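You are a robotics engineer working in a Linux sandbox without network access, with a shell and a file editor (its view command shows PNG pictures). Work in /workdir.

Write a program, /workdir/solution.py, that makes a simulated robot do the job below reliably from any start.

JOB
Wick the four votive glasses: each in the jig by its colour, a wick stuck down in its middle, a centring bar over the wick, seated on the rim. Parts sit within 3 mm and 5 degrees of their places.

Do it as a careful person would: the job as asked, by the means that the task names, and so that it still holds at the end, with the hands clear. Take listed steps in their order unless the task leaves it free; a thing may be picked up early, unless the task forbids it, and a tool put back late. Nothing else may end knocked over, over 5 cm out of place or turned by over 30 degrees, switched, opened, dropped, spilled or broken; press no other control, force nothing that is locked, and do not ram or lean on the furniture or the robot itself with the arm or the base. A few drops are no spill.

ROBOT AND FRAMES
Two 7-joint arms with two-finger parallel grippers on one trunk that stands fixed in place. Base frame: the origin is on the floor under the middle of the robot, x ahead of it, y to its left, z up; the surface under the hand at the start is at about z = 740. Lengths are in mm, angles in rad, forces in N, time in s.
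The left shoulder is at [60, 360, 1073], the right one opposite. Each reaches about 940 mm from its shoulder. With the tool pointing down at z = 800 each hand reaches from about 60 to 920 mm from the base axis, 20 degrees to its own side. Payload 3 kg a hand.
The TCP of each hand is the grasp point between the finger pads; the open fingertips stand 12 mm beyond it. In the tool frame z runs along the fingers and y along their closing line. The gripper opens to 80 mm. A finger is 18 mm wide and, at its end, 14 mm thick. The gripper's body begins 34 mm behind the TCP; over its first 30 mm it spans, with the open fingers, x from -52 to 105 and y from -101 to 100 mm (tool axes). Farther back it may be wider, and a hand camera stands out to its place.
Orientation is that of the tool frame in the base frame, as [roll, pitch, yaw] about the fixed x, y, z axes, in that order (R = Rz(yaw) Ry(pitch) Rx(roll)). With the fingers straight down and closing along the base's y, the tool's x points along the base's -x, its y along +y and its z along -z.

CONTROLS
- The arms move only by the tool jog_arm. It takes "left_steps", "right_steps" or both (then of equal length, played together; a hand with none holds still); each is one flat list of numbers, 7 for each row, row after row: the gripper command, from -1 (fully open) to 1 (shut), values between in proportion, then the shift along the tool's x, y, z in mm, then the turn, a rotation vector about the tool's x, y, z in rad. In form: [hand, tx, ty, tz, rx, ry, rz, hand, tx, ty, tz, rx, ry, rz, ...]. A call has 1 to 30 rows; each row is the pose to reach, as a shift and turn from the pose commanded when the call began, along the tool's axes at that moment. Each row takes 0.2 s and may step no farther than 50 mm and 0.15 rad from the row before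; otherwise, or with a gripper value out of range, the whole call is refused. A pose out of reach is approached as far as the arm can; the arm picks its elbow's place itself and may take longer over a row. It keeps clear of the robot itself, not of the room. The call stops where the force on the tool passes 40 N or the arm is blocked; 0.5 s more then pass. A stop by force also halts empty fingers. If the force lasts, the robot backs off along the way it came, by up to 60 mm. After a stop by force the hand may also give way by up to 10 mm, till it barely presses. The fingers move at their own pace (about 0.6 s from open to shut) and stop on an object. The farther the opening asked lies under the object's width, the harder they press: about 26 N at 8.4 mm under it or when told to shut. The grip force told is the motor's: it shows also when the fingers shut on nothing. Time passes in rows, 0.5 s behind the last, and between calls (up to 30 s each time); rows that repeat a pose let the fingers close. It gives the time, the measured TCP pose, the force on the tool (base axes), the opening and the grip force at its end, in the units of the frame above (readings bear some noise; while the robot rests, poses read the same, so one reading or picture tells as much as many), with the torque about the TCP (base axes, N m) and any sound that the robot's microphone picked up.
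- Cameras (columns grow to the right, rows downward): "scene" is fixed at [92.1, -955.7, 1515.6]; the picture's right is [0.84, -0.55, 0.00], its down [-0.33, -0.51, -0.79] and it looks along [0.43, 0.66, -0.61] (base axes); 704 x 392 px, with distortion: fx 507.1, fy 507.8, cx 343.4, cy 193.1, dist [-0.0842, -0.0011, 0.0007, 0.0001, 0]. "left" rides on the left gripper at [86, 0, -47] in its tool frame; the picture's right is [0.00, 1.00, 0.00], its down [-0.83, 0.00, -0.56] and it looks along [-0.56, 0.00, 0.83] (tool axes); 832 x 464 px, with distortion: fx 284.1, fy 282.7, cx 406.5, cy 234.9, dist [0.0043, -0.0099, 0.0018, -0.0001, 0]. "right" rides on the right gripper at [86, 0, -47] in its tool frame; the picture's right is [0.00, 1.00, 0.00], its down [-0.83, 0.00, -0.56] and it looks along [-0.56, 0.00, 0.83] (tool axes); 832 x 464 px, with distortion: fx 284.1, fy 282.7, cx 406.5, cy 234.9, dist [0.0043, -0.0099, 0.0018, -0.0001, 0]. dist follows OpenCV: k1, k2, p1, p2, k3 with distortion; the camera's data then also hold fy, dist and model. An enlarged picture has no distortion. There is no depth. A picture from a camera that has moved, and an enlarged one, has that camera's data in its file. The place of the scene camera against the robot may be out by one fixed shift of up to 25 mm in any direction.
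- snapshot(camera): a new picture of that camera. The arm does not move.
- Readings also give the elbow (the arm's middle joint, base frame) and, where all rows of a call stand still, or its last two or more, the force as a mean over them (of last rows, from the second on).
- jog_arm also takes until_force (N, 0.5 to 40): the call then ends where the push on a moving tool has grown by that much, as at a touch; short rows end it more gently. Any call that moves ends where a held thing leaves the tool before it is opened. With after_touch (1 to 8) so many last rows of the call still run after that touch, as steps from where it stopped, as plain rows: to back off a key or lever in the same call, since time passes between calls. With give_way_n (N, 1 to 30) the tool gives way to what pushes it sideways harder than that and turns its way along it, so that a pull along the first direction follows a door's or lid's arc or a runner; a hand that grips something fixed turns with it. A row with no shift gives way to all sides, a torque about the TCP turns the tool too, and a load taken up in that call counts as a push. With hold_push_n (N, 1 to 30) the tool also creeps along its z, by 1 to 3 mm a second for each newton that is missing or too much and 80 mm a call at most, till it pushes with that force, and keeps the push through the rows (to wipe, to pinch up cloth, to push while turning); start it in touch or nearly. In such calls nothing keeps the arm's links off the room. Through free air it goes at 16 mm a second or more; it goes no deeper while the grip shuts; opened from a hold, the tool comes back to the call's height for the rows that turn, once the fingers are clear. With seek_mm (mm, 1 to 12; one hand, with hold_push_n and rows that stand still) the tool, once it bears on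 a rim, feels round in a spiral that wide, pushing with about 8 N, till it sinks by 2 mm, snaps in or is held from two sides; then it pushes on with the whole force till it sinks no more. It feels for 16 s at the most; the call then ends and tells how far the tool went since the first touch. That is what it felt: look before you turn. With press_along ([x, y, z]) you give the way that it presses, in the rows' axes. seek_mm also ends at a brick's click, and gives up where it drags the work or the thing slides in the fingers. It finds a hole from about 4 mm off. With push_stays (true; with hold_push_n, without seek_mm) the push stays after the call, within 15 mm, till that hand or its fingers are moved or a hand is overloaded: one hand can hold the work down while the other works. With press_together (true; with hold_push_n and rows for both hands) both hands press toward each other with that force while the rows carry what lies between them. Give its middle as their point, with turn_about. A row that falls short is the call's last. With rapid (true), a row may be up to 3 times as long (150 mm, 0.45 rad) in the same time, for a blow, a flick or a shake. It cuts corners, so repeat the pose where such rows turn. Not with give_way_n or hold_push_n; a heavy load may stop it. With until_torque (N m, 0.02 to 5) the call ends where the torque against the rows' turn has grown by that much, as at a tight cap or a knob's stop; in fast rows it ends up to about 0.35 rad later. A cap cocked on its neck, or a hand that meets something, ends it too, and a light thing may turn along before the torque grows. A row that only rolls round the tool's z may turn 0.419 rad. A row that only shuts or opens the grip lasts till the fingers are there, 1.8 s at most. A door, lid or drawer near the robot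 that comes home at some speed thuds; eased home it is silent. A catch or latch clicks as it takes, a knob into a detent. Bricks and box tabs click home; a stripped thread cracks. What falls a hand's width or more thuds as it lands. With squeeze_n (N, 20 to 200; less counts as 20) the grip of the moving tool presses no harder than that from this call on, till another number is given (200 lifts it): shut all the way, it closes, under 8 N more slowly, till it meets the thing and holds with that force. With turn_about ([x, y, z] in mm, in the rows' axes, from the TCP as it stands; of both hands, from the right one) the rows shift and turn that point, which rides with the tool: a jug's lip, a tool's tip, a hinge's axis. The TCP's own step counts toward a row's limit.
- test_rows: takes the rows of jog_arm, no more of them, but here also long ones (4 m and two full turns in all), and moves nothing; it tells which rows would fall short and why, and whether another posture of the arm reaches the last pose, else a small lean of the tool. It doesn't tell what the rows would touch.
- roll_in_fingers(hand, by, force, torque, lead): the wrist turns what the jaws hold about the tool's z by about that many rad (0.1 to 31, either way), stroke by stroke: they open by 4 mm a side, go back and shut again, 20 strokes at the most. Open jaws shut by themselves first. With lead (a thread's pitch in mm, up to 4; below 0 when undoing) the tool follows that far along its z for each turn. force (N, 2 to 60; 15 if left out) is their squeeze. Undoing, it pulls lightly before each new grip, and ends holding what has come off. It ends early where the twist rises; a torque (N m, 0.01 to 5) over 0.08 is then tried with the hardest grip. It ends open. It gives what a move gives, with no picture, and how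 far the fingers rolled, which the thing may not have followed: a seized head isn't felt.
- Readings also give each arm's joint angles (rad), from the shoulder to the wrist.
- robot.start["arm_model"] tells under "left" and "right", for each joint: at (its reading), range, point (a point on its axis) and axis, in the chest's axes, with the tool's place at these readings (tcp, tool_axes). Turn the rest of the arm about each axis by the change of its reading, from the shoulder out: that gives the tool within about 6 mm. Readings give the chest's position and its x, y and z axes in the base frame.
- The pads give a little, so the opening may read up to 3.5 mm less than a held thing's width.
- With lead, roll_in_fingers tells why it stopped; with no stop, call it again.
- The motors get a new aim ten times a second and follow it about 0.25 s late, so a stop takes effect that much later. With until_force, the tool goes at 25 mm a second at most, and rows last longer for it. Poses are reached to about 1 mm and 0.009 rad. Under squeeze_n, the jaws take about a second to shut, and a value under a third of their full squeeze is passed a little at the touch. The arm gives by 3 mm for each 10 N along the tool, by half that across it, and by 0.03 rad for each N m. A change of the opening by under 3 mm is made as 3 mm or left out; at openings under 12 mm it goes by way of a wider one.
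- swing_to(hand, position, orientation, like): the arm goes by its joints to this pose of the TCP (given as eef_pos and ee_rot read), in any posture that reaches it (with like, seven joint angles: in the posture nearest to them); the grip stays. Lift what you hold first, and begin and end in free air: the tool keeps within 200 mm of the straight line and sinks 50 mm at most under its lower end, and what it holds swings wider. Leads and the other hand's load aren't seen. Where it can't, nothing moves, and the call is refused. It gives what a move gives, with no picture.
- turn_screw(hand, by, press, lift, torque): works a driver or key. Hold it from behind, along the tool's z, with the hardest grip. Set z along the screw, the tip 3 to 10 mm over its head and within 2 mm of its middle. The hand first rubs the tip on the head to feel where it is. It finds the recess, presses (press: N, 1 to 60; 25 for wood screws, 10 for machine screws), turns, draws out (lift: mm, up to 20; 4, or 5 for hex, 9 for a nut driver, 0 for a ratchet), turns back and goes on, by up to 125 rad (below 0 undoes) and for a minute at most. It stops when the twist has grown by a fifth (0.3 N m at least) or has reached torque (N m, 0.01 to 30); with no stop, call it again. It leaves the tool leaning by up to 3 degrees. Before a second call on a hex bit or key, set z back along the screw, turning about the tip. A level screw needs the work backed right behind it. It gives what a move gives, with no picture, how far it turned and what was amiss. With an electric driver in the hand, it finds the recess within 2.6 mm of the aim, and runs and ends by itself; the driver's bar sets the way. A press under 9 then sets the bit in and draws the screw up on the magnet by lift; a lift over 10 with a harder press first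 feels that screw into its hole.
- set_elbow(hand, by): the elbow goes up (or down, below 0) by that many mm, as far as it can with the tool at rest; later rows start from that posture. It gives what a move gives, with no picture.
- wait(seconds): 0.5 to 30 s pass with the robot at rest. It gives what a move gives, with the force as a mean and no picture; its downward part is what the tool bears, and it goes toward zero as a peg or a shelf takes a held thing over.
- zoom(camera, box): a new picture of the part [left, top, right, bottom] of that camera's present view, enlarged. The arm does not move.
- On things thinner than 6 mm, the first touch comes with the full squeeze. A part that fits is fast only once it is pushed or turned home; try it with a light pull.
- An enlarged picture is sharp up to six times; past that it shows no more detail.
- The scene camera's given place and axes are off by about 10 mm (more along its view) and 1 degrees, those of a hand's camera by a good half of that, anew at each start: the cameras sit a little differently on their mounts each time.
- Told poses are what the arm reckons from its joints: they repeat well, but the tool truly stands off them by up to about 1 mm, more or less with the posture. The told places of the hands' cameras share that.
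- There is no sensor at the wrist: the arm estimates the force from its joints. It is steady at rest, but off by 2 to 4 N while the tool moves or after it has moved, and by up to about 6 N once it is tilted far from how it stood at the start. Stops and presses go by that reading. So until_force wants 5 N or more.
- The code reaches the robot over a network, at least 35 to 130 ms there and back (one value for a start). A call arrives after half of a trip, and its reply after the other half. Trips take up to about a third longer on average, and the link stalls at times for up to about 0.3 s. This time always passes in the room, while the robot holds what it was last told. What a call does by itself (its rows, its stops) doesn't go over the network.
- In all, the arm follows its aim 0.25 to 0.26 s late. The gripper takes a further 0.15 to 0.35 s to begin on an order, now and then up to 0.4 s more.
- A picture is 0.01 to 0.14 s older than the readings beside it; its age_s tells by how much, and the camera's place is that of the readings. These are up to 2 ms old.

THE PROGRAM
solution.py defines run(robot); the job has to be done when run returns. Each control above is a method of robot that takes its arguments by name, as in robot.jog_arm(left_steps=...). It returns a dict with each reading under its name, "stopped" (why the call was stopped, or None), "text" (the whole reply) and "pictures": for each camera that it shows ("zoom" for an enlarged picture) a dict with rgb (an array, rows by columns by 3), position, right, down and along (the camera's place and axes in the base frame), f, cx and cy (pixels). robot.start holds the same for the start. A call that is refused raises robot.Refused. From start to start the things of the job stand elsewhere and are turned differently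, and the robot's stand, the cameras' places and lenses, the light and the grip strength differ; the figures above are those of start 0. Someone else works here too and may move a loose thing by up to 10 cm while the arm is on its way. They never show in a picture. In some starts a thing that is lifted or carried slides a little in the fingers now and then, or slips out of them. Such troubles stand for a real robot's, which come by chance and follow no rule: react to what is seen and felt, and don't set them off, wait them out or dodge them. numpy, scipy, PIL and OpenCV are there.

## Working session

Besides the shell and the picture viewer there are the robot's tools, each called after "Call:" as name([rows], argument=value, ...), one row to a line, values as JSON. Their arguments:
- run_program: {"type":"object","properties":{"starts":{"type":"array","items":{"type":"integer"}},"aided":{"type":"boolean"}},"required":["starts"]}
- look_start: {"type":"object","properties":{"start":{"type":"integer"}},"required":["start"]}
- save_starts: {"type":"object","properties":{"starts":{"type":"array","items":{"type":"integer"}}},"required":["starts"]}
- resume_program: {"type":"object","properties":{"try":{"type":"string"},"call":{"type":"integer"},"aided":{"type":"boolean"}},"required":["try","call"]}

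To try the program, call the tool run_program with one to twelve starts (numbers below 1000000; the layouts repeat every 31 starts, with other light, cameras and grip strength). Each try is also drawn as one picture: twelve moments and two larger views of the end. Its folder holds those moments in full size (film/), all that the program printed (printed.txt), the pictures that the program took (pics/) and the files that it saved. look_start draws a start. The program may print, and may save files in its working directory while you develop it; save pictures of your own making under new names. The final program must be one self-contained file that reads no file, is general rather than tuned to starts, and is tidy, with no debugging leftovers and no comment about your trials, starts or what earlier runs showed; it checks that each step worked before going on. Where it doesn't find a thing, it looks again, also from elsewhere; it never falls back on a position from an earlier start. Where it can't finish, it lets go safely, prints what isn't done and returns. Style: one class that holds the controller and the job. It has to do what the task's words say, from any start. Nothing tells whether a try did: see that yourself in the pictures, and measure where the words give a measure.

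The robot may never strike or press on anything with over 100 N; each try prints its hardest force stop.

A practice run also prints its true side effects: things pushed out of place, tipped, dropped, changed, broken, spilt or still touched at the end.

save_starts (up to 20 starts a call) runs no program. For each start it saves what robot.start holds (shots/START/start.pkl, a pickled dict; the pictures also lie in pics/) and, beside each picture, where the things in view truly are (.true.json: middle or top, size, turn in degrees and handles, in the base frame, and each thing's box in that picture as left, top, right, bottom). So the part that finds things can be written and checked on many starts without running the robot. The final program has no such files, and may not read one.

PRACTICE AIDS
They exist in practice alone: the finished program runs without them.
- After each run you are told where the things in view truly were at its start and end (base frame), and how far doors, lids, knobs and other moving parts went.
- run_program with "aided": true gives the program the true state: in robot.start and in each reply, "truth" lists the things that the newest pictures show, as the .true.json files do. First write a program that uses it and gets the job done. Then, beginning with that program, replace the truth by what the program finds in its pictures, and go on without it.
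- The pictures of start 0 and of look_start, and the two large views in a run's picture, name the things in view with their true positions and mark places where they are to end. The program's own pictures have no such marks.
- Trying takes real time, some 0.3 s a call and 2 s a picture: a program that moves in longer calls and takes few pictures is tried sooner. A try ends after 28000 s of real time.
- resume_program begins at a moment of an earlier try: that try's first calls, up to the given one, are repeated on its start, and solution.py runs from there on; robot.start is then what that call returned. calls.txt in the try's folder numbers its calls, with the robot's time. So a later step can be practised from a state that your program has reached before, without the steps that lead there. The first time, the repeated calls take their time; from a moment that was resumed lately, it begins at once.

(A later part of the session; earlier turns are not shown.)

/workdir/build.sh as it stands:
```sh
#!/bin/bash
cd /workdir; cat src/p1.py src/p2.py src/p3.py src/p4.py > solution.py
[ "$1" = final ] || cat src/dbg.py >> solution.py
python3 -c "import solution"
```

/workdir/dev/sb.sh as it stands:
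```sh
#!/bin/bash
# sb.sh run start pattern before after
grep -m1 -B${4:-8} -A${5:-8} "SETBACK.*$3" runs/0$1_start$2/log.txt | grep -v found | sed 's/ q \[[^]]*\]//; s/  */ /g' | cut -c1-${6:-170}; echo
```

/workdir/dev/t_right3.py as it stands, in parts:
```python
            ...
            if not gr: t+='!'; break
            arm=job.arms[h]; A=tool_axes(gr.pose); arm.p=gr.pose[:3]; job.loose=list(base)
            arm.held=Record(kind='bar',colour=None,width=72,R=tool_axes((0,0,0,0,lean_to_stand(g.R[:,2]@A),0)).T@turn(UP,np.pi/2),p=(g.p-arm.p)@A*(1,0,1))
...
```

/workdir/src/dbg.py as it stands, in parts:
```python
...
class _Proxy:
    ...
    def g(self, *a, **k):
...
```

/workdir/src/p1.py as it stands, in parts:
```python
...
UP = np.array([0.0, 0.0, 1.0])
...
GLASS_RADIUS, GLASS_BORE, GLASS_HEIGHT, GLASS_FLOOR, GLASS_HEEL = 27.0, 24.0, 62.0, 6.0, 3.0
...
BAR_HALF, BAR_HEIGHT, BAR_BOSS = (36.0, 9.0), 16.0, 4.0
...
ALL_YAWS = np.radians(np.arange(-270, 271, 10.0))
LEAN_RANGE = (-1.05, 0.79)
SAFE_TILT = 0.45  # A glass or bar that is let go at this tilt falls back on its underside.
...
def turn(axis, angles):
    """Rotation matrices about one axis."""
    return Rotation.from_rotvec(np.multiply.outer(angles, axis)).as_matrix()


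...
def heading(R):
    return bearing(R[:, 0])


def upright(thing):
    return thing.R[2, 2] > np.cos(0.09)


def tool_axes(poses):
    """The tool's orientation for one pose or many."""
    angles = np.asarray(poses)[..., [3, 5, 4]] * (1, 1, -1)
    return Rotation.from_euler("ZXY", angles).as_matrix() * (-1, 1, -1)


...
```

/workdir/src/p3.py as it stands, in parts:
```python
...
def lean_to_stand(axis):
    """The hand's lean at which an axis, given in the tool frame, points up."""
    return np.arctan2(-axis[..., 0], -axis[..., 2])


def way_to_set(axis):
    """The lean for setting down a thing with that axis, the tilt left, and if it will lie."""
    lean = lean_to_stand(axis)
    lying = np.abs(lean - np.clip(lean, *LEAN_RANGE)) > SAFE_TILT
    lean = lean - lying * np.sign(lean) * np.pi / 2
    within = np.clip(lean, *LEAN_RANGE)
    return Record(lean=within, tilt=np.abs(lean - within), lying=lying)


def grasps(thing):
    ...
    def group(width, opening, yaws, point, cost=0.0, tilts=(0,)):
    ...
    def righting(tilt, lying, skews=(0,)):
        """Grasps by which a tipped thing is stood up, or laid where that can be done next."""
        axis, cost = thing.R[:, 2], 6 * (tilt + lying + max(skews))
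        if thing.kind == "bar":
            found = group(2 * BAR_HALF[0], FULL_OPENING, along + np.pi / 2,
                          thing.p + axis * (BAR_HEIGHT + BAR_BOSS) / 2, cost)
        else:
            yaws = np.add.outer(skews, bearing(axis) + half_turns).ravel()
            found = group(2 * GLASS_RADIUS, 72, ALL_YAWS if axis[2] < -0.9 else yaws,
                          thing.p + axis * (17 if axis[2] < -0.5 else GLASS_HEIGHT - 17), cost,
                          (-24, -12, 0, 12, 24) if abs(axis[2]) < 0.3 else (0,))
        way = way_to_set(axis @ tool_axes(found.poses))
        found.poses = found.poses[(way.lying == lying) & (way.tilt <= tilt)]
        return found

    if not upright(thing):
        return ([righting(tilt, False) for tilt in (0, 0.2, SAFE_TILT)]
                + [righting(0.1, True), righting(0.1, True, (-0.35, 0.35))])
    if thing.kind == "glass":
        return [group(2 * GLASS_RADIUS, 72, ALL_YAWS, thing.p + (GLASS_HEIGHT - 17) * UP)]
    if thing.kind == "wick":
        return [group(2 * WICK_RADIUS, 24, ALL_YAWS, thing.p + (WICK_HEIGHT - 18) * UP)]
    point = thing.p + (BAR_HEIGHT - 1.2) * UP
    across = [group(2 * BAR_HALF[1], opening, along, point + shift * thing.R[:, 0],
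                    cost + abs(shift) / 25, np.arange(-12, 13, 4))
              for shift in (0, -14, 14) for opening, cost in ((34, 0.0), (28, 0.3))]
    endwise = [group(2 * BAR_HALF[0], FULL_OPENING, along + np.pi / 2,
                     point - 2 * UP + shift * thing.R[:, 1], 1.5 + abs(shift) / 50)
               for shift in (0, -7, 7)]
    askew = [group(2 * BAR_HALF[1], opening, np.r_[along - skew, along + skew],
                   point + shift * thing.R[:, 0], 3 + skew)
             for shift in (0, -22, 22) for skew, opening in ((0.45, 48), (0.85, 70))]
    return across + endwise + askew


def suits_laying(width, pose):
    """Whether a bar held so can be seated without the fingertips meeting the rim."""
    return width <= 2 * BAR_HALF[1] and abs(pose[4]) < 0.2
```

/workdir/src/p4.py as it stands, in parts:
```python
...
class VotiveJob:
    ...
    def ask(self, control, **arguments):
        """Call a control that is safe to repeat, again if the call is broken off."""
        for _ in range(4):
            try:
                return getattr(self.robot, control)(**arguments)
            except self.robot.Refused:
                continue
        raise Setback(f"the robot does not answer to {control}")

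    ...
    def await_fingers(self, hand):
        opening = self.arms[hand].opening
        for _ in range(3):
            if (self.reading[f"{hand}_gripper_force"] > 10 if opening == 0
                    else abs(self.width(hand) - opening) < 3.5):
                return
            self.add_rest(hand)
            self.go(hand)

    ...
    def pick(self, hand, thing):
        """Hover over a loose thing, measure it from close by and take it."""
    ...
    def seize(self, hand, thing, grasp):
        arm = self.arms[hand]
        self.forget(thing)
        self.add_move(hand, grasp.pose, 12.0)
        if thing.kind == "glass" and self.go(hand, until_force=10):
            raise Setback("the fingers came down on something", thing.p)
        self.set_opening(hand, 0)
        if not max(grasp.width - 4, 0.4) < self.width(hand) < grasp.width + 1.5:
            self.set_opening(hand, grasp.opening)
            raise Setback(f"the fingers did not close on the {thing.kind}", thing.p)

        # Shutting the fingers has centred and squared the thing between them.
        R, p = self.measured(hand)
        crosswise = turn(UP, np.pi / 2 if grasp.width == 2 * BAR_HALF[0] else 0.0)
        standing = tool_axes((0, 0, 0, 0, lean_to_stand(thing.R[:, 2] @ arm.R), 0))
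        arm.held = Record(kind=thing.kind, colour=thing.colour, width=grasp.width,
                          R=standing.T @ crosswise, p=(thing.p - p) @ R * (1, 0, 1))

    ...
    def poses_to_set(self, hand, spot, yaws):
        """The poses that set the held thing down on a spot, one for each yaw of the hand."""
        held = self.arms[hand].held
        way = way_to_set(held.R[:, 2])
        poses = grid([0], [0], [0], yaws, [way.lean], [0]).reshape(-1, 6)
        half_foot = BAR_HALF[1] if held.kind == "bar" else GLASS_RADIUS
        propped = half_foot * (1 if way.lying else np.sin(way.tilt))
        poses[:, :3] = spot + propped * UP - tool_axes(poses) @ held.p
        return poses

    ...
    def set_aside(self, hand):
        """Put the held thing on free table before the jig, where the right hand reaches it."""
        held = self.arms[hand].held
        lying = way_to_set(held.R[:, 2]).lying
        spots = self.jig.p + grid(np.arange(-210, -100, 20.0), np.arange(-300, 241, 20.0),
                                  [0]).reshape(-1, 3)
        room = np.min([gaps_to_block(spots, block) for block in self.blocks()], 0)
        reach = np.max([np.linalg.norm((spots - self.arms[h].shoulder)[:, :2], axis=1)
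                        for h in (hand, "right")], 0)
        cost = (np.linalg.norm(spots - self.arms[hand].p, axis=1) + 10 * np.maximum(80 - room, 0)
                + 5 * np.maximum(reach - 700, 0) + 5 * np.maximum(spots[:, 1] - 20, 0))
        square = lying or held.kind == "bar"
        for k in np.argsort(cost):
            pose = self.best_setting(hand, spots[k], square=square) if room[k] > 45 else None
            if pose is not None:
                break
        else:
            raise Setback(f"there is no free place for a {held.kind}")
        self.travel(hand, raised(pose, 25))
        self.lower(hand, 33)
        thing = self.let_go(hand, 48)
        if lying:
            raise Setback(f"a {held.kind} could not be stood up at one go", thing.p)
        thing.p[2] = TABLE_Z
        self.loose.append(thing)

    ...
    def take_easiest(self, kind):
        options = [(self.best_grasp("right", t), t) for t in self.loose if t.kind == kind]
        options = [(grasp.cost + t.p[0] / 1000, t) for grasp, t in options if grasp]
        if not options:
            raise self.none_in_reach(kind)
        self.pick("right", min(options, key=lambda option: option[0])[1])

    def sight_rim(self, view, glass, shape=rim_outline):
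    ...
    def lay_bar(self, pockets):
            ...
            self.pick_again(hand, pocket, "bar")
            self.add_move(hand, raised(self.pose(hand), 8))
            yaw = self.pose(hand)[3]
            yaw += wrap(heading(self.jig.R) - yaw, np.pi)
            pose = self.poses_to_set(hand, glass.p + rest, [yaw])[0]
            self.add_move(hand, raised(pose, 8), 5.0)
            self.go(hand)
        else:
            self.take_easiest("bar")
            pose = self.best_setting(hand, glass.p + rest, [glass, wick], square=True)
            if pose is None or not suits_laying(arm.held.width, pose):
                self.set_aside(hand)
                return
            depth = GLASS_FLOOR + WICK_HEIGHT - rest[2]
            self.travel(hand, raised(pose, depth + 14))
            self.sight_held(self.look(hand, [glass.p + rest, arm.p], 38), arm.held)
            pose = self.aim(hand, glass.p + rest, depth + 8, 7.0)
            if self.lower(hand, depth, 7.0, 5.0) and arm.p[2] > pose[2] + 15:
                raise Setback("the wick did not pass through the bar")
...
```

```bash
cd /workdir; python3 - <<'E'
import sys; sys.path.insert(0,'dev'); from ed import sub
sub('src/p1.py','LEAN_RANGE = (-1.05, 0.79)','LEAN_RANGES = {"glass": (-1.05, 0.79), "wick": (-1.05, 0.79), "bar": (-0.79, 0.48)}')
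sub('src/p3.py','def way_to_set(axis):','def way_to_set(kind, axis):','np.clip(lean, *LEAN_RANGE)) > SAFE','np.clip(lean, *LEAN_RANGES[kind])) > SAFE','within = np.clip(lean, *LEAN_RANGE)','within = np.clip(lean, *LEAN_RANGES[kind])',
'way_to_set(axis @ tool','way_to_set(thing.kind, axis @ tool',
'''    if not upright(thing):
        return ([righting(tilt, False) for tilt in (0, 0.2, SAFE_TILT)]
                + [righting(0.1, True), righting(0.1, True, (-0.35, 0.35))])
    if thing.kind == "glass":
        return [group(2 * GLASS_RADIUS, 72, ALL_YAWS, thing.p + (GLASS_HEIGHT - 17) * UP)]
''','''    turning = []
    if not upright(thing):
        turning = [righting(tilt, False) for tilt in (0, 0.2, 0.33, SAFE_TILT)]
        turning.append(righting(0.33, True))
    if thing.kind == "glass" and turning:
        return turning + [righting(0.33, True, (-0.35, 0.35))]
    if thing.kind == "glass":
        return [group(2 * GLASS_RADIUS, 72, ALL_YAWS, thing.p + (GLASS_HEIGHT - 17) * UP)]
''','''    point = thing.p + (BAR_HEIGHT - 1.2) * UP
''','''    point = thing.p + (thing.R[:, 2] + UP) * BAR_HEIGHT / 2 - 1.2 * UP
''','''                    cost + abs(shift) / 25, np.arange(-12, 13, 4))
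              for shift in (0, -14, 14) for opening, cost in ((34, 0.0), (28, 0.3))]
''','''                    cost + abs(shift) / 25 + 15 * bool(turning), np.arange(-12, 13, 4))
              for shift in (0, -14, 14) for opening, cost in ((34, 0.0), (28, 0.3))]
    if turning:
        return turning + across
''')
sub('src/p3.py','''        turning.append(righting(0.33, True))
    if thing.kind == "glass" and turning:
        return turning + [righting(0.33, True, (-0.35, 0.35))]
''','''    if thing.kind == "glass" and turning:
        return turning + [righting(0.1, True), righting(0.1, True, (-0.35, 0.35))]
''','return turning + across\n','return turning + [righting(0.4, True)] + across\n')
sub('src/p4.py','way = way_to_set(held.R[:, 2])','way = way_to_set(held.kind, held.R[:, 2])','lying = way_to_set(held.R[:, 2])','lying = way_to_set(held.kind, held.R[:, 2])',
'''        standing = tool_axes((0, 0, 0, 0, lean_to_stand(thing.R[:, 2] @ arm.R), 0))
''','''        axis = UP if grasp.width == 2 * BAR_HALF[1] else thing.R[:, 2]
        standing = tool_axes((0, 0, 0, 0, lean_to_stand(axis @ arm.R), 0))
''','''        self.pick("right", min(options, key=lambda option: option[0])[1])
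''','''        _, thing = min(options, key=lambda option: option[0])
        self.pick("right", thing)
        return thing
''','''            self.take_easiest("bar")
''','''            bar = self.take_easiest("bar")
''','if pose is None or not suits_laying(arm.held.width, pose):','if pose is None or not (upright(bar) and suits_laying(arm.held.width, pose)):')
sub('dev/t_right3.py',"            arm=job.arms[h]; A","            if gr.width<20: t+='A'; g.p=job.jig.p+(-150,-100,9); g.R=turn(UP,-heading(g.R))@g.R; continue\n            arm=job.arms[h]; A","range(3):\n            job.loose=base+[g]","range(4):\n            job.loose=base+[g]")
E
./build.sh; (timeout 500 python3 dev/t_right2.py src | tail -1) & timeout 500 python3 dev/t_right3.py | cut -c1-330; wait
```

```text
0 D(22,-45,z16,10)(-12,10,z16,19)(-45,28,z16,16). DA(22,-45,z16,13)(-12,-35,z16,18)(28,-45,z16,16). L(20,-45,z16,17). L(20,-45,z16,17). L(28,-45,z16,16). L(20,-45,z16,17). L(0,-0,z14,14)(-38,28,z16,18). L(0,-0,z14,14)(-38,28,z16,18).
3 D(22,-45,z16,10)(0,22,z14,18)(0,-0,z14,14)(0,-0,z14,14)[ 127. -298.]x785 DA(22,-45,z16,13)(-5,-27,z15,18)(28,-45,z16,16). LA(28,-45,z16,16). L(28,-45,z16,16). LA(28,-45,z16,16). L(0,0,z14,14)(20,-45,z16,17). LA(28,-45,z16,16). L(0,0,z14,14)(-45,28,z16,16).
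6 D(22,-45,z16,10)(-2,-25,z15,18)(20,-45,z16,17). DA(22,-45,z16,13)(-12,-35,z16,18)(28,-45,z16,16). LA(28,-45,z16,16). LA(28,-45,z16,16). LA(28,-45,z16,16). L(28,-45,z16,16). L(28,-45,z16,16). L(28,-45,z16,16).
9 D(22,-45,z16,10)(0,-22,z14,18)(20,-45,z16,17). D(22,-45,z16,10)(0,22,z14,18)(0,0,z14,14)(0,-0,z14,14)[ 100. -148.]x759 L(28,-45,z16,16). L(-12,-12,z16,16)(20,-45,z16,17). L(-45,28,z16,16). L(0,0,z14,14)(20,-45,z16,17). L(28,-45,z16,16). L(-45,28,z16,16).
12 D(-40,28,z16,10)(0,22,z14,18)(-45,28,z16,16). DA(22,-45,z16,13)(-2,-25,z15,18)(28,-45,z16,16). L(2,2,z15,15)(-45,28,z16,16). L(0,-0,z14,14)(-45,28,z16,16). L(-18,-18,z16,16)(20,-45,z16,17). L(20,-45,z16,17). L(-45,28,z16,16). L(0,-0,z14,14)(0,-0,z14,14)(0,-0,z14,14)(0,-0,z14,14)[ 150. -135.]x813
15 DA(22,-45,z16,13)(-12,-35,z16,18)(28,-45,z16,16). D(22,-45,z16,10)(-7,-30,z15,18)(20,-45,z16,17). L(-38,28,z16,18). L(28,-45,z16,16). L(12,12,z16,16)(-45,28,z16,16). LA(28,-45,z16,16). L(28,-45,z16,16). L(0,0,z14,14)(28,-45,z16,16).
18 D(-40,28,z16,10)(-5,17,z15,18)(-38,28,z16,18). DA(22,-45,z16,13)(-7,-30,z15,18)(28,-45,z16,16). L(0,0,z14,14)(28,-45,z16,16). L(0,-0,z14,14)(0,-0,z14,14)(0,-0,z14,14)(0,-0,z14,14)[ 103. -228.]x767 LA(28,-45,z16,16). LA(28,-45,z16,16). L(28,-45,z16,16). L(28,-45,z16,16).
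21 D(22,-45,z16,10)(-7,15,z15,18)(-45,28,z16,16). D(22,-45,z16,10)(-10,12,z16,19)(-45,28,z16,16). L(-45,28,z16,16). L(-2,-3,z15,15)(-45,28,z16,16). L(0,0,z14,14)(20,-45,z16,17). L(-45,28,z16,16). L(20,-45,z16,17). L![-71. -73.]x541
24 D(22,-45,z16,10)(0,-22,z14,18)(28,-45,z16,16). D(22,-45,z16,10)(0,22,z14,18)(-45,28,z16,16). LA(28,-45,z16,16). L(28,-45,z16,16). L(0,0,z14,14)(-45,28,z16,16). LA(28,-45,z16,16). L(0,0,z14,14)(28,-45,z16,16). L(0,0,z14,14)(-45,28,z16,16).
27 DA(-40,28,z16,14)(-10,-32,z16,18)(28,-45,z16,16). DA(-40,28,z16,14)(-10,-32,z16,18)(28,-45,z16,16). L(28,-45,z16,16). L(20,-45,z16,17). L(0,-0,z14,14)(28,-45,z16,16). L(0,-0,z14,14)(28,-45,z16,16). L(28,-45,z16,16). L(-2,-2,z15,15)(28,-45,z16,16).
30 DA(22,-45,z16,13)(-10,-32,z16,18)(28,-45,z16,16). D(22,-45,z16,10)(-7,-30,z15,18)(28,-45,z16,16). L(28,-45,z16,16). L(28,-45,z16,16). LA(28,-45,z16,16). L(0,-0,z14,14)(-45,28,z16,16). L(0,0,z14,14)(20,-45,z16,17). L(-45,28,z16,16).
5 88
2 128
```

```bash
cd /workdir; sed -i "s/^_SPARED, _WHICH, _DROPS = .*/_SPARED, _WHICH, _DROPS = 0, ('wick', 'bar'), 4/" src/dbg.py; ./build.sh
```

```text
(no output)
```

Call:
run_program(starts=[450,451,452,453,455,456,457,458,459,460], aided=true)

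```text
start 450: the program ran to its end; ended at 683 s after 450 calls; force stops 0; side effects: none; picture: runs/034_start450/film.png
truly, at the start (base frame, mm): green votive glass middle [688.0, 45.0, 771.0], turned -127.0 degrees; votive wick middle [653.0, -448.0, 790.0], turned -91.0 degrees; centring bar middle [548.0, -625.0, 748.0], turned 53.0 degrees; pink votive glass middle [487.0, -99.0, 771.0], turned 77.0 degrees; votive wick middle [707.0, -449.0, 790.0], turned -91.0 degrees; centring bar middle [626.0, -619.0, 748.0], turned -107.0 degrees; blue votive glass middle [529.0, 111.0, 771.0], turned -58.0 degrees; votive wick middle [761.0, -450.0, 790.0], turned -91.0 degrees; centring bar middle [712.0, -633.0, 748.0], turned -87.0 degrees; yellow votive glass middle [783.0, -113.0, 771.0], turned 57.0 degrees; votive wick middle [815.0, -451.0, 790.0], turned -91.0 degrees; centring bar middle [798.0, -599.0, 748.0], turned 124.0 degrees; release board middle [733.0, -450.0, 742.0], turned -91.0 degrees
truly, at the end (base frame, mm): green votive glass middle [621.0, -76.0, 779.0], turned -137.0 degrees; votive wick middle [484.0, -83.0, 786.0], turned -59.0 degrees; centring bar middle [548.0, -625.0, 748.0], turned 53.0 degrees; pink votive glass middle [620.0, -160.0, 779.0], turned 67.0 degrees; votive wick middle [715.0, -219.0, 746.0], turned 158.0 degrees; centring bar middle [626.0, -619.0, 748.0], turned -107.0 degrees; blue votive glass middle [621.0, -245.0, 779.0], turned -98.0 degrees; votive wick middle [577.0, -279.0, 808.0], turned -82.0 degrees; centring bar middle [712.0, -633.0, 748.0], turned -87.0 degrees; yellow votive glass middle [620.0, -328.0, 779.0], turned 47.0 degrees; votive wick middle [482.0, -323.0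, 786.0], turned -90.0 degrees; centring bar middle [798.0, -599.0, 748.0], turned 124.0 degrees; release board middle [733.0, -449.0, 742.0], turned -91.0 degrees
Trying again: dropped wick 1.
Trying again: dropped wick 2.
Trying again: dropped wick 3.
Trying again: no wick was found within reach.
Trying again: dropped wick 4.
Not done: yellow wick stuck down, yellow bar on the rim, blue wick stuck down, blue bar on the rim, pink wick stuck down, pink bar on the rim, green wick stuck down, green bar on the rim.

start 451: the program ran to its end; ended at 423 s after 253 calls; force stops 0; side effects: none; picture: runs/034_start451/film.png
truly, at the start (base frame, mm): green votive glass middle [818.0, 175.0, 771.0], turned 45.0 degrees; votive wick middle [612.0, -411.0, 790.0], turned -93.0 degrees; centring bar middle [473.0, -453.0, 748.0], turned -30.0 degrees; pink votive glass middle [528.0, -18.0, 771.0], turned 157.0 degrees; votive wick middle [666.0, -414.0, 790.0], turned -93.0 degrees; centring bar middle [635.0, -584.0, 748.0], turned -65.0 degrees; blue votive glass middle [518.0, 133.0, 771.0], turned -158.0 degrees; votive wick middle [720.0, -417.0, 790.0], turned -93.0 degrees; centring bar middle [657.0, -506.0, 748.0], turned -25.0 degrees; yellow votive glass middle [829.0, 17.0, 771.0], turned 18.0 degrees; votive wick middle [774.0, -420.0, 790.0], turned -93.0 degrees; centring bar middle [757.0, -624.0, 748.0], turned -13.0 degrees; release board middle [692.0, -415.0, 742.0], turned -93.0 degrees
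truly, at the end (base frame, mm): green votive glass middle [671.0, -27.0, 779.0], turned 25.0 degrees; votive wick middle [612.0, -411.0, 790.0], turned -93.0 degrees; centring bar middle [671.0, -27.0, 814.0], turned 0.0 degrees; pink votive glass middle [670.0, -112.0, 779.0], turned 157.0 degrees; votive wick middle [666.0, -414.0, 790.0], turned -93.0 degrees; centring bar middle [651.0, -355.0, 748.0], turned -33.0 degrees; blue votive glass middle [671.0, -195.0, 779.0], turned 152.0 degrees; votive wick middle [720.0, -417.0, 790.0], turned -93.0 degrees; centring bar middle [671.0, -111.0, 814.0], turned 0.0 degrees; yellow votive glass middle [670.0, -280.0, 779.0], turned 28.0 degrees; votive wick middle [774.0, -420.0, 790.0], turned -93.0 degrees; centring bar middle [671.0, -196.0, 814.0], turned 0.0 degrees; release board middle [692.0, -415.0, 742.0], turned -93.0 degrees; leaflet middle [980.0, -255.0, 873.0], turned -85.0 degrees
Trying again: dropped bar 1.
Trying again: dropped bar 2.
Trying again: dropped bar 3.
Trying again: no bar was found within reach.
Trying again: no bar was found within reach.
Trying again: no bar was found within reach.
Giving up: no bar was found within reach.
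Not done: yellow wick stuck down, yellow bar on the rim, blue wick stuck down, pink wick stuck down, green wick stuck down.

start 452: the program ran to its end; ended at 212 s after 124 calls; force stops 0; side effects: none; picture: runs/034_start452/film.png
truly, at the start (base frame, mm): green votive glass middle [768.0, 107.0, 771.0], turned 43.0 degrees; votive wick middle [723.0, -437.0, 790.0], turned -105.0 degrees; centring bar middle [561.0, -638.0, 748.0], turned -4.0 degrees; pink votive glass middle [470.0, 59.0, 771.0], turned 171.0 degrees; votive wick middle [775.0, -451.0, 790.0], turned -105.0 degrees; centring bar middle [589.0, -561.0, 748.0], turned -109.0 degrees; blue votive glass middle [645.0, 199.0, 771.0], turned 170.0 degrees; votive wick middle [827.0, -466.0, 790.0], turned -105.0 degrees; centring bar middle [621.0, -458.0, 748.0], turned -81.0 degrees; yellow votive glass middle [788.0, -41.0, 771.0], turned 95.0 degrees; votive wick middle [879.0, -480.0, 790.0], turned -105.0 degrees; centring bar middle [821.0, -702.0, 748.0], turned -28.0 degrees; leaflet middle [964.0, -126.0, 873.0], turned -89.0 degrees; release board middle [800.0, -458.0, 742.0], turned -105.0 degrees
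truly, at the end (base frame, mm): green votive glass middle [671.0, -77.0, 779.0], turned 32.0 degrees; votive wick middle [723.0, -437.0, 790.0], turned -105.0 degrees; centring bar middle [561.0, -638.0, 748.0], turned -4.0 degrees; pink votive glass middle [669.0, -162.0, 779.0], turned 151.0 degrees; votive wick middle [775.0, -451.0, 790.0], turned -105.0 degrees; centring bar middle [589.0, -561.0, 748.0], turned -109.0 degrees; blue votive glass middle [671.0, -245.0, 779.0], turned 121.0 degrees; votive wick middle [827.0, -466.0, 790.0], turned -105.0 degrees; centring bar middle [621.0, -458.0, 748.0], turned -81.0 degrees; yellow votive glass middle [839.0, -24.0, 767.0], turned 27.0 degrees; votive wick middle [879.0, -480.0, 790.0], turned -105.0 degrees; centring bar middle [821.0, -702.0, 748.0], turned -28.0 degrees; leaflet middle [964.0, -126.0, 873.0], turned -89.0 degrees
Trying again: a glass slipped out of the fingers.
Trying again: the right arm did not get there (it fell short).
Trying again: the right arm did not get there (it fell short).
Trying again: the right arm did not get there (it fell short).
Giving up: the right arm did not get there (it fell short).
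Not done: yellow glass in the jig, yellow wick stuck down, yellow bar on the rim, blue wick stuck down, blue bar on the rim, pink wick stuck down, pink bar on the rim, green wick stuck down, green bar on the rim.

start 453: the program ran to its end; ended at 709 s after 470 calls; force stops 0; side effects: none; picture: runs/034_start453/film.png
truly, at the start (base frame, mm): green votive glass middle [741.0, 220.0, 771.0], turned -64.0 degrees; votive wick middle [679.0, -405.0, 790.0], turned -77.0 degrees; centring bar middle [470.0, -425.0, 748.0], turned 23.0 degrees; pink votive glass middle [476.0, 30.0, 771.0], turned -152.0 degrees; votive wick middle [731.0, -392.0, 790.0], turned -77.0 degrees; centring bar middle [545.0, -527.0, 748.0], turned -71.0 degrees; blue votive glass middle [548.0, 207.0, 771.0], turned -39.0 degrees; votive wick middle [784.0, -380.0, 790.0], turned -77.0 degrees; centring bar middle [719.0, -510.0, 748.0], turned -68.0 degrees; yellow votive glass middle [723.0, 43.0, 771.0], turned 12.0 degrees; votive wick middle [837.0, -368.0, 790.0], turned -77.0 degrees; centring bar middle [883.0, -566.0, 748.0], turned -70.0 degrees; release board middle [757.0, -386.0, 742.0], turned -77.0 degrees; leaflet middle [935.0, -47.0, 873.0], turned -86.0 degrees
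truly, at the end (base frame, mm): green votive glass middle [620.0, -26.0, 779.0], turned -85.0 degrees; votive wick middle [462.0, -212.0, 786.0], turned -68.0 degrees; centring bar middle [470.0, -425.0, 748.0], turned 23.0 degrees; pink votive glass middle [620.0, -110.0, 779.0], turned -173.0 degrees; votive wick middle [723.0, -235.0, 746.0], turned -91.0 degrees; centring bar middle [545.0, -527.0, 748.0], turned -71.0 degrees; blue votive glass middle [619.0, -194.0, 779.0], turned -90.0 degrees; votive wick middle [481.0, -111.0, 786.0], turned -54.0 degrees; centring bar middle [719.0, -510.0, 748.0], turned -68.0 degrees; yellow votive glass middle [620.0, -278.0, 779.0], turned -8.0 degrees; votive wick middle [712.0, -224.0, 746.0], turned -96.0 degrees; centring bar middle [459.0, -313.0, 748.0], turned -180.0 degrees; release board middle [757.0, -386.0, 742.0], turned -77.0 degrees
Trying again: dropped wick 1.
Trying again: dropped wick 2.
Trying again: dropped wick 3.
Trying again: no wick was found within reach.
Trying again: dropped wick 4.
Not done: yellow wick stuck down, yellow bar on the rim, blue wick stuck down, blue bar on the rim, pink wick stuck down, pink bar on the rim, green wick stuck down, green bar on the rim.

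start 455: the program ran to its end; ended at 737 s after 504 calls; force stops 0; side effects: none; picture: runs/034_start455/film.png
truly, at the start (base frame, mm): green votive glass middle [691.0, 216.0, 771.0], turned -8.0 degrees; votive wick middle [675.0, -331.0, 790.0], turned -93.0 degrees; centring bar middle [557.0, -407.0, 748.0], turned 115.0 degrees; pink votive glass middle [573.0, 133.0, 771.0], turned 143.0 degrees; votive wick middle [729.0, -334.0, 790.0], turned -93.0 degrees; centring bar middle [629.0, -593.0, 748.0], turned 13.0 degrees; blue votive glass middle [459.0, 246.0, 771.0], turned 40.0 degrees; votive wick middle [783.0, -338.0, 790.0], turned -93.0 degrees; centring bar middle [805.0, -500.0, 748.0], turned -123.0 degrees; yellow votive glass middle [698.0, 106.0, 771.0], turned 66.0 degrees; votive wick middle [837.0, -341.0, 790.0], turned -93.0 degrees; centring bar middle [727.0, -597.0, 748.0], turned -10.0 degrees; leaflet middle [890.0, -61.0, 873.0], turned -89.0 degrees; release board middle [755.0, -336.0, 742.0], turned -93.0 degrees
truly, at the end (base frame, mm): green votive glass middle [621.0, 22.0, 779.0], turned -28.0 degrees; votive wick middle [482.0, -284.0, 786.0], turned -88.0 degrees; centring bar middle [557.0, -407.0, 748.0], turned 115.0 degrees; pink votive glass middle [621.0, -61.0, 779.0], turned 133.0 degrees; votive wick middle [718.0, -179.0, 746.0], turned -91.0 degrees; centring bar middle [629.0, -593.0, 748.0], turned 13.0 degrees; blue votive glass middle [621.0, -145.0, 779.0], turned 39.0 degrees; votive wick middle [483.0, -84.0, 786.0], turned -63.0 degrees; centring bar middle [805.0, -500.0, 748.0], turned -123.0 degrees; yellow votive glass middle [621.0, -229.0, 779.0], turned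 66.0 degrees; votive wick middle [483.0, -184.0, 786.0], turned -73.0 degrees; centring bar middle [727.0, -597.0, 748.0], turned -10.0 degrees; release board middle [755.0, -336.0, 742.0], turned -93.0 degrees
Trying again: a glass slipped out of the fingers.
Trying again: dropped wick 1.
Trying again: dropped wick 2.
Trying again: a wick is no longer where it was seen.
Trying again: dropped wick 3.
Trying again: no wick was found within reach.
Trying again: dropped wick 4.
Not done: yellow wick stuck down, yellow bar on the rim, blue wick stuck down, blue bar on the rim, pink wick stuck down, pink bar on the rim, green wick stuck down, green bar on the rim.

start 456: the program ran to its end; ended at 462 s after 293 calls; force stops 0; side effects: none; picture: runs/034_start456/film.png
truly, at the start (base frame, mm): green votive glass middle [789.0, 242.0, 771.0], turned -10.0 degrees; votive wick middle [708.0, -419.0, 790.0], turned -84.0 degrees; centring bar middle [562.0, -411.0, 748.0], turned -173.0 degrees; pink votive glass middle [533.0, 64.0, 771.0], turned -66.0 degrees; votive wick middle [762.0, -413.0, 790.0], turned -84.0 degrees; centring bar middle [507.0, -553.0, 748.0], turned -57.0 degrees; blue votive glass middle [573.0, 154.0, 771.0], turned -29.0 degrees; votive wick middle [816.0, -407.0, 790.0], turned -84.0 degrees; centring bar middle [811.0, -528.0, 748.0], turned -97.0 degrees; yellow votive glass middle [762.0, 36.0, 771.0], turned 161.0 degrees; votive wick middle [869.0, -401.0, 790.0], turned -84.0 degrees; centring bar middle [672.0, -508.0, 748.0], turned -122.0 degrees; release board middle [788.0, -410.0, 742.0], turned -84.0 degrees
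truly, at the end (base frame, mm): green votive glass middle [621.0, -27.0, 779.0], turned -29.0 degrees; votive wick middle [708.0, -419.0, 790.0], turned -84.0 degrees; centring bar middle [622.0, -278.0, 818.0], turned 180.0 degrees; pink votive glass middle [621.0, -111.0, 779.0], turned -76.0 degrees; votive wick middle [762.0, -413.0, 790.0], turned -84.0 degrees; centring bar middle [621.0, -27.0, 814.0], turned 0.0 degrees; blue votive glass middle [621.0, -195.0, 779.0], turned -79.0 degrees; votive wick middle [816.0, -407.0, 790.0], turned -84.0 degrees; centring bar middle [621.0, -111.0, 814.0], turned 180.0 degrees; yellow votive glass middle [621.0, -279.0, 779.0], turned 152.0 degrees; votive wick middle [869.0, -401.0, 790.0], turned -84.0 degrees; centring bar middle [620.0, -196.0, 814.0], turned 0.0 degrees; release board middle [788.0, -410.0, 742.0], turned -84.0 degrees; leaflet middle [943.0, -109.0, 873.0], turned -96.0 degrees
Trying again: dropped bar 1.
Trying again: dropped bar 2.
Trying again: a bar could not be stood up at one go.
Trying again: dropped bar 3.
Trying again: dropped bar 4.
Not done: yellow wick stuck down, blue wick stuck down, pink wick stuck down, green wick stuck down.

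start 457: the program ran to its end; ended at 653 s after 385 calls; force stops 0; side effects: none; picture: runs/034_start457/film.png
truly, at the start (base frame, mm): green votive glass middle [684.0, 254.0, 771.0], turned 45.0 degrees; votive wick middle [629.0, -353.0, 790.0], turned -87.0 degrees; centring bar middle [514.0, -364.0, 748.0], turned -95.0 degrees; pink votive glass middle [519.0, 44.0, 771.0], turned 148.0 degrees; votive wick middle [683.0, -351.0, 790.0], turned -87.0 degrees; centring bar middle [641.0, -536.0, 748.0], turned -112.0 degrees; blue votive glass middle [460.0, 306.0, 771.0], turned -12.0 degrees; votive wick middle [737.0, -348.0, 790.0], turned -87.0 degrees; centring bar middle [718.0, -444.0, 748.0], turned -94.0 degrees; yellow votive glass middle [768.0, 163.0, 771.0], turned -73.0 degrees; votive wick middle [791.0, -346.0, 790.0], turned -87.0 degrees; centring bar middle [791.0, -503.0, 748.0], turned 48.0 degrees; release board middle [709.0, -350.0, 742.0], turned -87.0 degrees; leaflet middle [970.0, -21.0, 873.0], turned -91.0 degrees
truly, at the end (base frame, mm): green votive glass middle [671.0, 23.0, 779.0], turned 25.0 degrees; votive wick middle [629.0, -353.0, 790.0], turned -87.0 degrees; centring bar middle [670.0, -62.0, 814.0], turned 0.0 degrees; pink votive glass middle [670.0, -61.0, 779.0], turned 128.0 degrees; votive wick middle [679.0, -372.0, 790.0], turned -119.0 degrees; centring bar middle [668.0, -348.0, 754.0], turned 156.0 degrees; blue votive glass middle [671.0, -145.0, 779.0], turned -62.0 degrees; votive wick middle [737.0, -348.0, 790.0], turned -87.0 degrees; centring bar middle [671.0, -145.0, 814.0], turned 0.0 degrees; yellow votive glass middle [671.0, -229.0, 779.0], turned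 -123.0 degrees; votive wick middle [791.0, -346.0, 790.0], turned -87.0 degrees; centring bar middle [671.0, 22.0, 814.0], turned 0.0 degrees; release board middle [709.0, -349.0, 742.0], turned -87.0 degrees; leaflet middle [970.0, -21.0, 873.0], turned -91.0 degrees
Trying again: dropped bar 1.
Trying again: dropped bar 2.
Trying again: dropped bar 3.
Trying again: a bar could not be stood up at one go.
Trying again: a bar is no longer where it was seen.
Trying again: a bar is no longer where it was seen.
Trying again: a bar is no longer where it was seen.
Giving up: a bar is no longer where it was seen.
Not done: yellow wick stuck down, yellow bar on the rim, blue wick stuck down, pink wick stuck down, green wick stuck down.

start 458: the program ran to its end; ended at 645 s after 442 calls; force stops 0; side effects: none; picture: runs/034_start458/film.png
truly, at the start (base frame, mm): green votive glass middle [767.0, 32.0, 771.0], turned -55.0 degrees; votive wick middle [604.0, -571.0, 790.0], turned -87.0 degrees; centring bar middle [667.0, -748.0, 748.0], turned 109.0 degrees; pink votive glass middle [633.0, 18.0, 771.0], turned -57.0 degrees; votive wick middle [658.0, -569.0, 790.0], turned -87.0 degrees; centring bar middle [849.0, -569.0, 748.0], turned -124.0 degrees; blue votive glass middle [757.0, 125.0, 771.0], turned -29.0 degrees; votive wick middle [712.0, -566.0, 790.0], turned -87.0 degrees; centring bar middle [735.0, -713.0, 748.0], turned -106.0 degrees; yellow votive glass middle [740.0, -83.0, 771.0], turned 15.0 degrees; votive wick middle [766.0, -564.0, 790.0], turned -87.0 degrees; centring bar middle [816.0, -786.0, 748.0], turned 47.0 degrees; release board middle [684.0, -567.0, 742.0], turned -87.0 degrees
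truly, at the end (base frame, mm): green votive glass middle [721.0, -177.0, 779.0], turned -55.0 degrees; votive wick middle [650.0, -202.0, 756.0], turned -154.0 degrees; centring bar middle [667.0, -748.0, 748.0], turned 109.0 degrees; pink votive glass middle [720.0, -261.0, 779.0], turned -77.0 degrees; votive wick middle [583.0, -184.0, 786.0], turned -46.0 degrees; centring bar middle [849.0, -569.0, 748.0], turned -124.0 degrees; blue votive glass middle [721.0, -345.0, 779.0], turned -69.0 degrees; votive wick middle [684.0, -414.0, 808.0], turned -70.0 degrees; centring bar middle [735.0, -713.0, 748.0], turned -106.0 degrees; yellow votive glass middle [720.0, -430.0, 779.0], turned -15.0 degrees; votive wick middle [583.0, -343.0, 786.0], turned -65.0 degrees; centring bar middle [583.0, -445.0, 748.0], turned 179.0 degrees; release board middle [684.0, -568.0, 742.0], turned -87.0 degrees; leaflet middle [997.0, -204.0, 873.0], turned -100.0 degrees
Trying again: dropped wick 1.
Trying again: a wick is no longer where it was seen.
Trying again: a wick is no longer where it was seen.
Trying again: dropped wick 2.
Trying again: dropped wick 3.
Trying again: a wick is no longer where it was seen.
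Trying again: no wick was found within reach.
Trying again: dropped wick 4.
Not done: yellow wick stuck down, yellow bar on the rim, blue wick stuck down, blue bar on the rim, pink wick stuck down, pink bar on the rim, green wick stuck down, green bar on the rim.

start 459: the program ran to its end; ended at 608 s after 416 calls; force stops 0; side effects: none; picture: runs/034_start459/film.png
truly, at the start (base frame, mm): green votive glass middle [849.0, 92.0, 771.0], turned -101.0 degrees; votive wick middle [562.0, -401.0, 790.0], turned -100.0 degrees; centring bar middle [451.0, -628.0, 748.0], turned 118.0 degrees; pink votive glass middle [472.0, 29.0, 771.0], turned -67.0 degrees; votive wick middle [615.0, -410.0, 790.0], turned -100.0 degrees; centring bar middle [659.0, -521.0, 748.0], turned -95.0 degrees; blue votive glass middle [590.0, 107.0, 771.0], turned 79.0 degrees; votive wick middle [668.0, -419.0, 790.0], turned -100.0 degrees; centring bar middle [737.0, -529.0, 748.0], turned -98.0 degrees; yellow votive glass middle [727.0, 63.0, 771.0], turned -22.0 degrees; votive wick middle [721.0, -428.0, 790.0], turned -100.0 degrees; centring bar middle [698.0, -639.0, 748.0], turned 78.0 degrees; release board middle [641.0, -415.0, 742.0], turned -100.0 degrees; leaflet middle [916.0, -183.0, 873.0], turned -90.0 degrees
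truly, at the end (base frame, mm): green votive glass middle [621.0, -27.0, 779.0], turned -111.0 degrees; votive wick middle [551.0, -138.0, 756.0], turned -137.0 degrees; centring bar middle [451.0, -628.0, 748.0], turned 118.0 degrees; pink votive glass middle [620.0, -110.0, 779.0], turned -87.0 degrees; votive wick middle [482.0, -31.0, 786.0], turned -51.0 degrees; centring bar middle [659.0, -521.0, 748.0], turned -95.0 degrees; blue votive glass middle [620.0, -195.0, 779.0], turned 49.0 degrees; votive wick middle [462.0, -313.0, 786.0], turned -92.0 degrees; centring bar middle [737.0, -529.0, 748.0], turned -98.0 degrees; yellow votive glass middle [620.0, -278.0, 779.0], turned -42.0 degrees; votive wick middle [482.0, -232.0, 786.0], turned -88.0 degrees; centring bar middle [698.0, -639.0, 748.0], turned 78.0 degrees; release board middle [640.0, -413.0, 742.0], turned -100.0 degrees
Trying again: dropped wick 1.
Trying again: dropped wick 2.
Trying again: dropped wick 3.
Trying again: no wick was found within reach.
Trying again: dropped wick 4.
Not done: yellow wick stuck down, yellow bar on the rim, blue wick stuck down, blue bar on the rim, pink wick stuck down, pink bar on the rim, green wick stuck down, green bar on the rim.

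start 460: the program ran to its end; ended at 734 s after 481 calls; force stops 0; side effects: none; picture: runs/034_start460/film.png
truly, at the start (base frame, mm): green votive glass middle [720.0, 123.0, 771.0], turned 27.0 degrees; votive wick middle [600.0, -573.0, 790.0], turned -90.0 degrees; centring bar middle [447.0, -584.0, 748.0], turned -5.0 degrees; pink votive glass middle [431.0, -66.0, 771.0], turned -33.0 degrees; votive wick middle [654.0, -573.0, 790.0], turned -90.0 degrees; centring bar middle [632.0, -658.0, 748.0], turned -4.0 degrees; blue votive glass middle [550.0, -36.0, 771.0], turned -80.0 degrees; votive wick middle [708.0, -573.0, 790.0], turned -90.0 degrees; centring bar middle [731.0, -667.0, 748.0], turned -94.0 degrees; yellow votive glass middle [641.0, -4.0, 771.0], turned 3.0 degrees; votive wick middle [762.0, -573.0, 790.0], turned -90.0 degrees; centring bar middle [851.0, -753.0, 748.0], turned 51.0 degrees; leaflet middle [823.0, -307.0, 873.0], turned -91.0 degrees; release board middle [680.0, -573.0, 742.0], turned -90.0 degrees
truly, at the end (base frame, mm): green votive glass middle [620.0, -178.0, 779.0], turned 6.0 degrees; votive wick middle [483.0, -444.0, 786.0], turned -75.0 degrees; centring bar middle [447.0, -584.0, 748.0], turned -5.0 degrees; pink votive glass middle [621.0, -261.0, 779.0], turned -63.0 degrees; votive wick middle [598.0, -316.0, 808.0], turned -54.0 degrees; centring bar middle [632.0, -658.0, 748.0], turned -4.0 degrees; blue votive glass middle [620.0, -346.0, 779.0], turned -99.0 degrees; votive wick middle [709.0, -419.0, 769.0], turned -68.0 degrees; centring bar middle [731.0, -667.0, 748.0], turned -94.0 degrees; yellow votive glass middle [620.0, -430.0, 779.0], turned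 -19.0 degrees; votive wick middle [482.0, -344.0, 786.0], turned -88.0 degrees; centring bar middle [851.0, -753.0, 748.0], turned 51.0 degrees; release board middle [679.0, -572.0, 742.0], turned -90.0 degrees; leaflet middle [823.0, -307.0, 873.0], turned -91.0 degrees
Trying again: dropped wick 1.
Trying again: dropped wick 2.
Trying again: no wick was found within reach.
Trying again: dropped wick 3.
Trying again: dropped wick 4.
Not done: yellow wick stuck down, yellow bar on the rim, blue wick stuck down, blue bar on the rim, pink wick stuck down, pink bar on the rim, green wick stuck down, green bar on the rim.
```

```bash
cd /workdir; grep -m1 -B9 -A36 "SETBACK.*slipped" runs/034_start452/log.txt | sed 's/  */ /g' | cut -c1-250; dev/sb.sh 34 455 "glass slipped" 4 12
```

```text
[104 170.8s r218] > seat_glass [yellow]
[104 170.8s r218] > pick right yellowglass[787.36 -40.69 740. ]
[105 172.8s r219] jog right 6 [748.4, -109.2, 871.7] F [-0.1, -1.4, -0.7] w 71.8 0.1 q [-0.07 0.88 0.56 1.4 -0.5 0.98 -0.04]
[106 174.4s r220] jog right 5 [787.8, -41.0, 835.7] F [-0.1, -1.5, -0.9] w 71.8 0.1 q [ 0.14 1.17 0.51 0.94 -0.51 1.1 -0.11]
[107 174.4s r221] fit sight glass x [-0.1 -0.36] p [787.25 -41.05 740. ] tilt 0.0 yaw 0.0 sup 0.96 ERR [-0.75 -0.05 0. ] truetilt 0
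[108 177.2s r223] jog right 4 {'until_force': 10} [787.2, -41.2, 787.6] F [2.5, 0.0, -0.5] w 71.8 0.0 q [ 0.17 1.25 0.49 0.89 -0.52 1.05 -0.11]
[109 179.1s r226] jog right 1 [787.5, -41.4, 788.0] F [2.1, -0.3, -0.8] w 52.8 35.6 q [ 0.17 1.25 0.49 0.89 -0.52 1.05 -0.11]
[109 179.1s r226] picked [787.34 -41.28 787.9 0.7 0.04 0. ] held [ 2.22 0. 47.95] w 52.8
[110 181.5s r229] jog right 7 [723.0, -201.2, 886.3] F [1.3, -0.1, 0.3] w 0.0 25.8 q [-0.29 0.71 0.62 1.69 -0.5 0.86 -0.07] MSG stopped in row 7 (right hand): the held thing left the tool; the commanded pose is now the measured one
[110 181.5s r229] SETBACK seat_glass a glass slipped out of the fingers
[110 181.5s r229] > recover a glass slipped out of the fingers
[110 181.5s r229] > search [ 723. -201.2 886.3]
[111 183.9s r231] jog right 9 [709.7, -203.6, 923.8] F [-0.2, -0.9, 0.0] w 79.4 0.0 q [-0.13 0.56 0.43 1.73 -0.3 0.9 0.91]
[112 186.4s r233] jog right 9 [703.9, -205.7, 939.8] F [-0.6, 1.1, -0.8] w 79.4 0.0 q [-0.1 0.51 0.38 1.74 -0.23 0.94 1.34]
[114 188.8s r236] jog right 8 [703.3, -205.7, 939.3] F [0.7, -2.2, 0.1] w 79.4 0.1 q [-0.21 0.54 0.52 1.74 -0.33 0.95 0.44]
[115 190.8s r239] jog right 7 [703.4, -205.9, 940.7] F [1.6, -0.6, -0.7] w 79.4 0.0 q [-0.27 0.56 0.58 1.73 -0.36 0.96 0.22]
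[117 193.2s r242] jog right 8 [703.7, -205.7, 939.5] F [1.0, -1.3, 1.3] w 79.4 0.1 q [-0.38 0.61 0.72 1.73 -0.48 0.98 -0.68]
[118 195.2s r243] jog right 7 [704.0, -206.5, 940.1] F [-1.2, 0.9, -0.9] w 79.4 0.1 q [-0.43 0.64 0.78 1.72 -0.52 1. -0.89]
[119 195.2s r254] STRAY yellow [113, 116, 119] (array([836.25, -25.55, 768.79]), 'tilt 90') true ([839.0, -24.0, 767.0], 90) cpu 9.1
[119 195.2s r254] > find_mouth right yellowglass[822.18 2.07 768.58]
[120 206.7s r261] jog right 9 [748.8, -96.7, 882.3] F [-1.1, -0.3, 0.4] w 79.4 0.1 q [ 0.02 0.87 0.48 1.34 -0.42 1.04 0.29]
[121 208.9s r264] jog right 9 [785.3, -6.4, 871.7] F [2.3, -0.5, -2.0] w 79.4 0.2 q [ 0.38 1.33 0.3 0.45 -0.29 1.39 1.16] MSG right hand out of reach, approached as far as the arm can: row 8 (row 8: the arm is stretched; short by 7.0 mm and 0.07 rad)
[121 208.9s r264] SETBACK find_mouth the right arm did not get there (it fell short)
[121 208.9s r264] > recover the right arm did not get there (it fell short)
[121 208.9s r264] > survey
[121 208.9s r264] found bar[ 620.88 -458.44 740. ]2.51 bar[ 588.8 -561.01 740. ]2.40 bar[ 561.4 -638.68 740. ]2.06 bar[ 821.06 -702.76 740. ]1.86 yellowglass[822.18 2.07 768.58]LYING0.00 wick[ 774.8 -451.69 744. ]3.08 wick[ 722.16 -437.5 744. ]2.93 w
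[121 208.9s r264] > seat_glass [yellow]
[121 208.9s r264] > pick right yellowglass[822.18 2.07 768.58]
[122 210.1s r265] jog right 9 [785.9, -9.0, 872.1] F [0.2, 0.4, -2.7] w 71.8 0.0 q [ 0.38 1.32 0.29 0.45 -0.31 1.39 1.04] MSG right hand out of reach, approached as far as the arm can: row 2 (row 2: the arm is stretched; short by 5.0 mm and 0.122 rad
[122 210.1s r265] SETBACK pick the right arm did not get there (it fell short)
[122 210.1s r265] > recover the right arm did not get there (it fell short)
[122 210.1s r265] > survey
[122 210.1s r265] found bar[ 620.88 -458.44 740. ]2.51 bar[ 588.8 -561.01 740. ]2.40 bar[ 561.4 -638.68 740. ]2.06 bar[ 821.06 -702.76 740. ]1.86 yellowglass[822.18 2.07 768.58]LYING0.00 wick[ 774.8 -451.69 744. ]3.08 wick[ 722.16 -437.5 744. ]2.93 w
[122 210.1s r265] > seat_glass [yellow]
[122 210.1s r265] > pick right yellowglass[822.18 2.07 768.58]
[123 211.0s r266] jog right 8 [785.7, -10.0, 873.2] F [1.1, 2.6, -1.2] w 71.8 0.0 q [ 0.38 1.32 0.28 0.46 -0.31 1.39 0.99] MSG right hand out of reach, approached as far as the arm can: row 1 (row 1: the arm is stretched; short by 3.0 mm and 0.07 rad
[123 211.0s r266] SETBACK pick the right arm did not get there (it fell short)
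[123 211.0s r266] > recover the right arm did not get there (it fell short)
[123 211.0s r266] > survey
[123 211.0s r266] found bar[ 620.88 -458.44 740. ]2.51 bar[ 588.8 -561.01 740. ]2.40 bar[ 561.4 -638.68 740. ]2.06 bar[ 821.06 -702.76 740. ]1.86 yellowglass[822.18 2.07 768.58]LYING0.00 wick[ 774.8 -451.69 744. ]3.08 wick[ 722.16 -437.5 744. ]2.93 w
[123 211.0s r266] > seat_glass [yellow]
[123 211.0s r266] > pick right yellowglass[822.18 2.07 768.58]
[124 212.2s r268] jog right 8 [786.5, -12.3, 871.6] F [0.1, 0.5, -1.2] w 71.8 0.0 q [ 0.39 1.34 0.28 0.42 -0.32 1.41 0.85] MSG right hand out of reach, approached as far as the arm can: row 2 (row 2: the arm is stretched; short by 5.0 mm and 0.122 ra
[124 212.2s r268] SETBACK pick the right arm did not get there (it fell short)
[124 212.2s r268] END 3 real 268 cpu 23
[51 80.5s r99] jog left 4 {'until_force': 10} [459.8, 245.5, 787.8] F [0.3, -2.0, 0.1] w 72.1 0.0
[52 82.2s r101] jog left 1 [459.7, 245.6, 787.8] F [-0.4, -2.5, 0.1] w 53.0 21.4
[52 82.2s r101] picked [459.67 245.49 787.85 -0.7 -0.04 -0. ] held [-1.94 -0. 47.76] w 53.0
[53 83.8s r104] jog left 8 [489.7, 174.0, 856.2] F [-0.5, -0.3, -1.6] w 0.0 16.6 MSG stopped in row 5 (left hand): the held thing left the tool; the commanded pose is now
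[53 83.8s r104] SETBACK seat_glass a glass slipped out of the fingers
[53 83.8s r104] > recover a glass slipped out of the fingers
[54 85.0s r104] jog left 3 [489.4, 174.1, 896.3] F [1.1, -0.9, -2.3] w 0.0 16.8
[54 85.0s r104] > search [489.7 174. 856.2]
[55 86.8s r106] jog left 6 [474.1, 180.4, 933.6] F [0.5, -0.9, -2.7] w 79.9 0.0
[56 88.5s r107] jog left 6 [471.4, 182.0, 940.0] F [1.3, -0.5, -1.1] w 79.9 0.1
[58 90.8s r111] jog left 8 [471.5, 182.0, 940.1] F [0.2, -1.1, -2.3] w 79.9 0.0
[59 92.7s r112] jog left 7 [471.5, 181.7, 940.2] F [0.9, -0.5, -1.6] w 79.9 0.0
[61 95.0s r115] jog left 8 [471.5, 181.9, 940.3] F [-0.8, -0.7, -0.1] w 79.9 0.0
[62 96.9s r117] jog left 7 [470.9, 182.2, 940.0] F [1.4, -0.7, -0.6] w 79.9 0.0
[63 96.9s r129] STRAY blue [57, 60, 63] (array([417.36, 195.33, 766.83]), 'tilt 90') true ([417.0, 196.0, 767.0], 90) cpu 9.9
[63 96.9s r129] > find_mouth left blueglass[437.19 219.16 766.7 ]
[64 108.5s r136] jog left 5 [372.4, 142.0, 812.2] F [0.2, -2.2, 0.2] w 79.9 0.0
```

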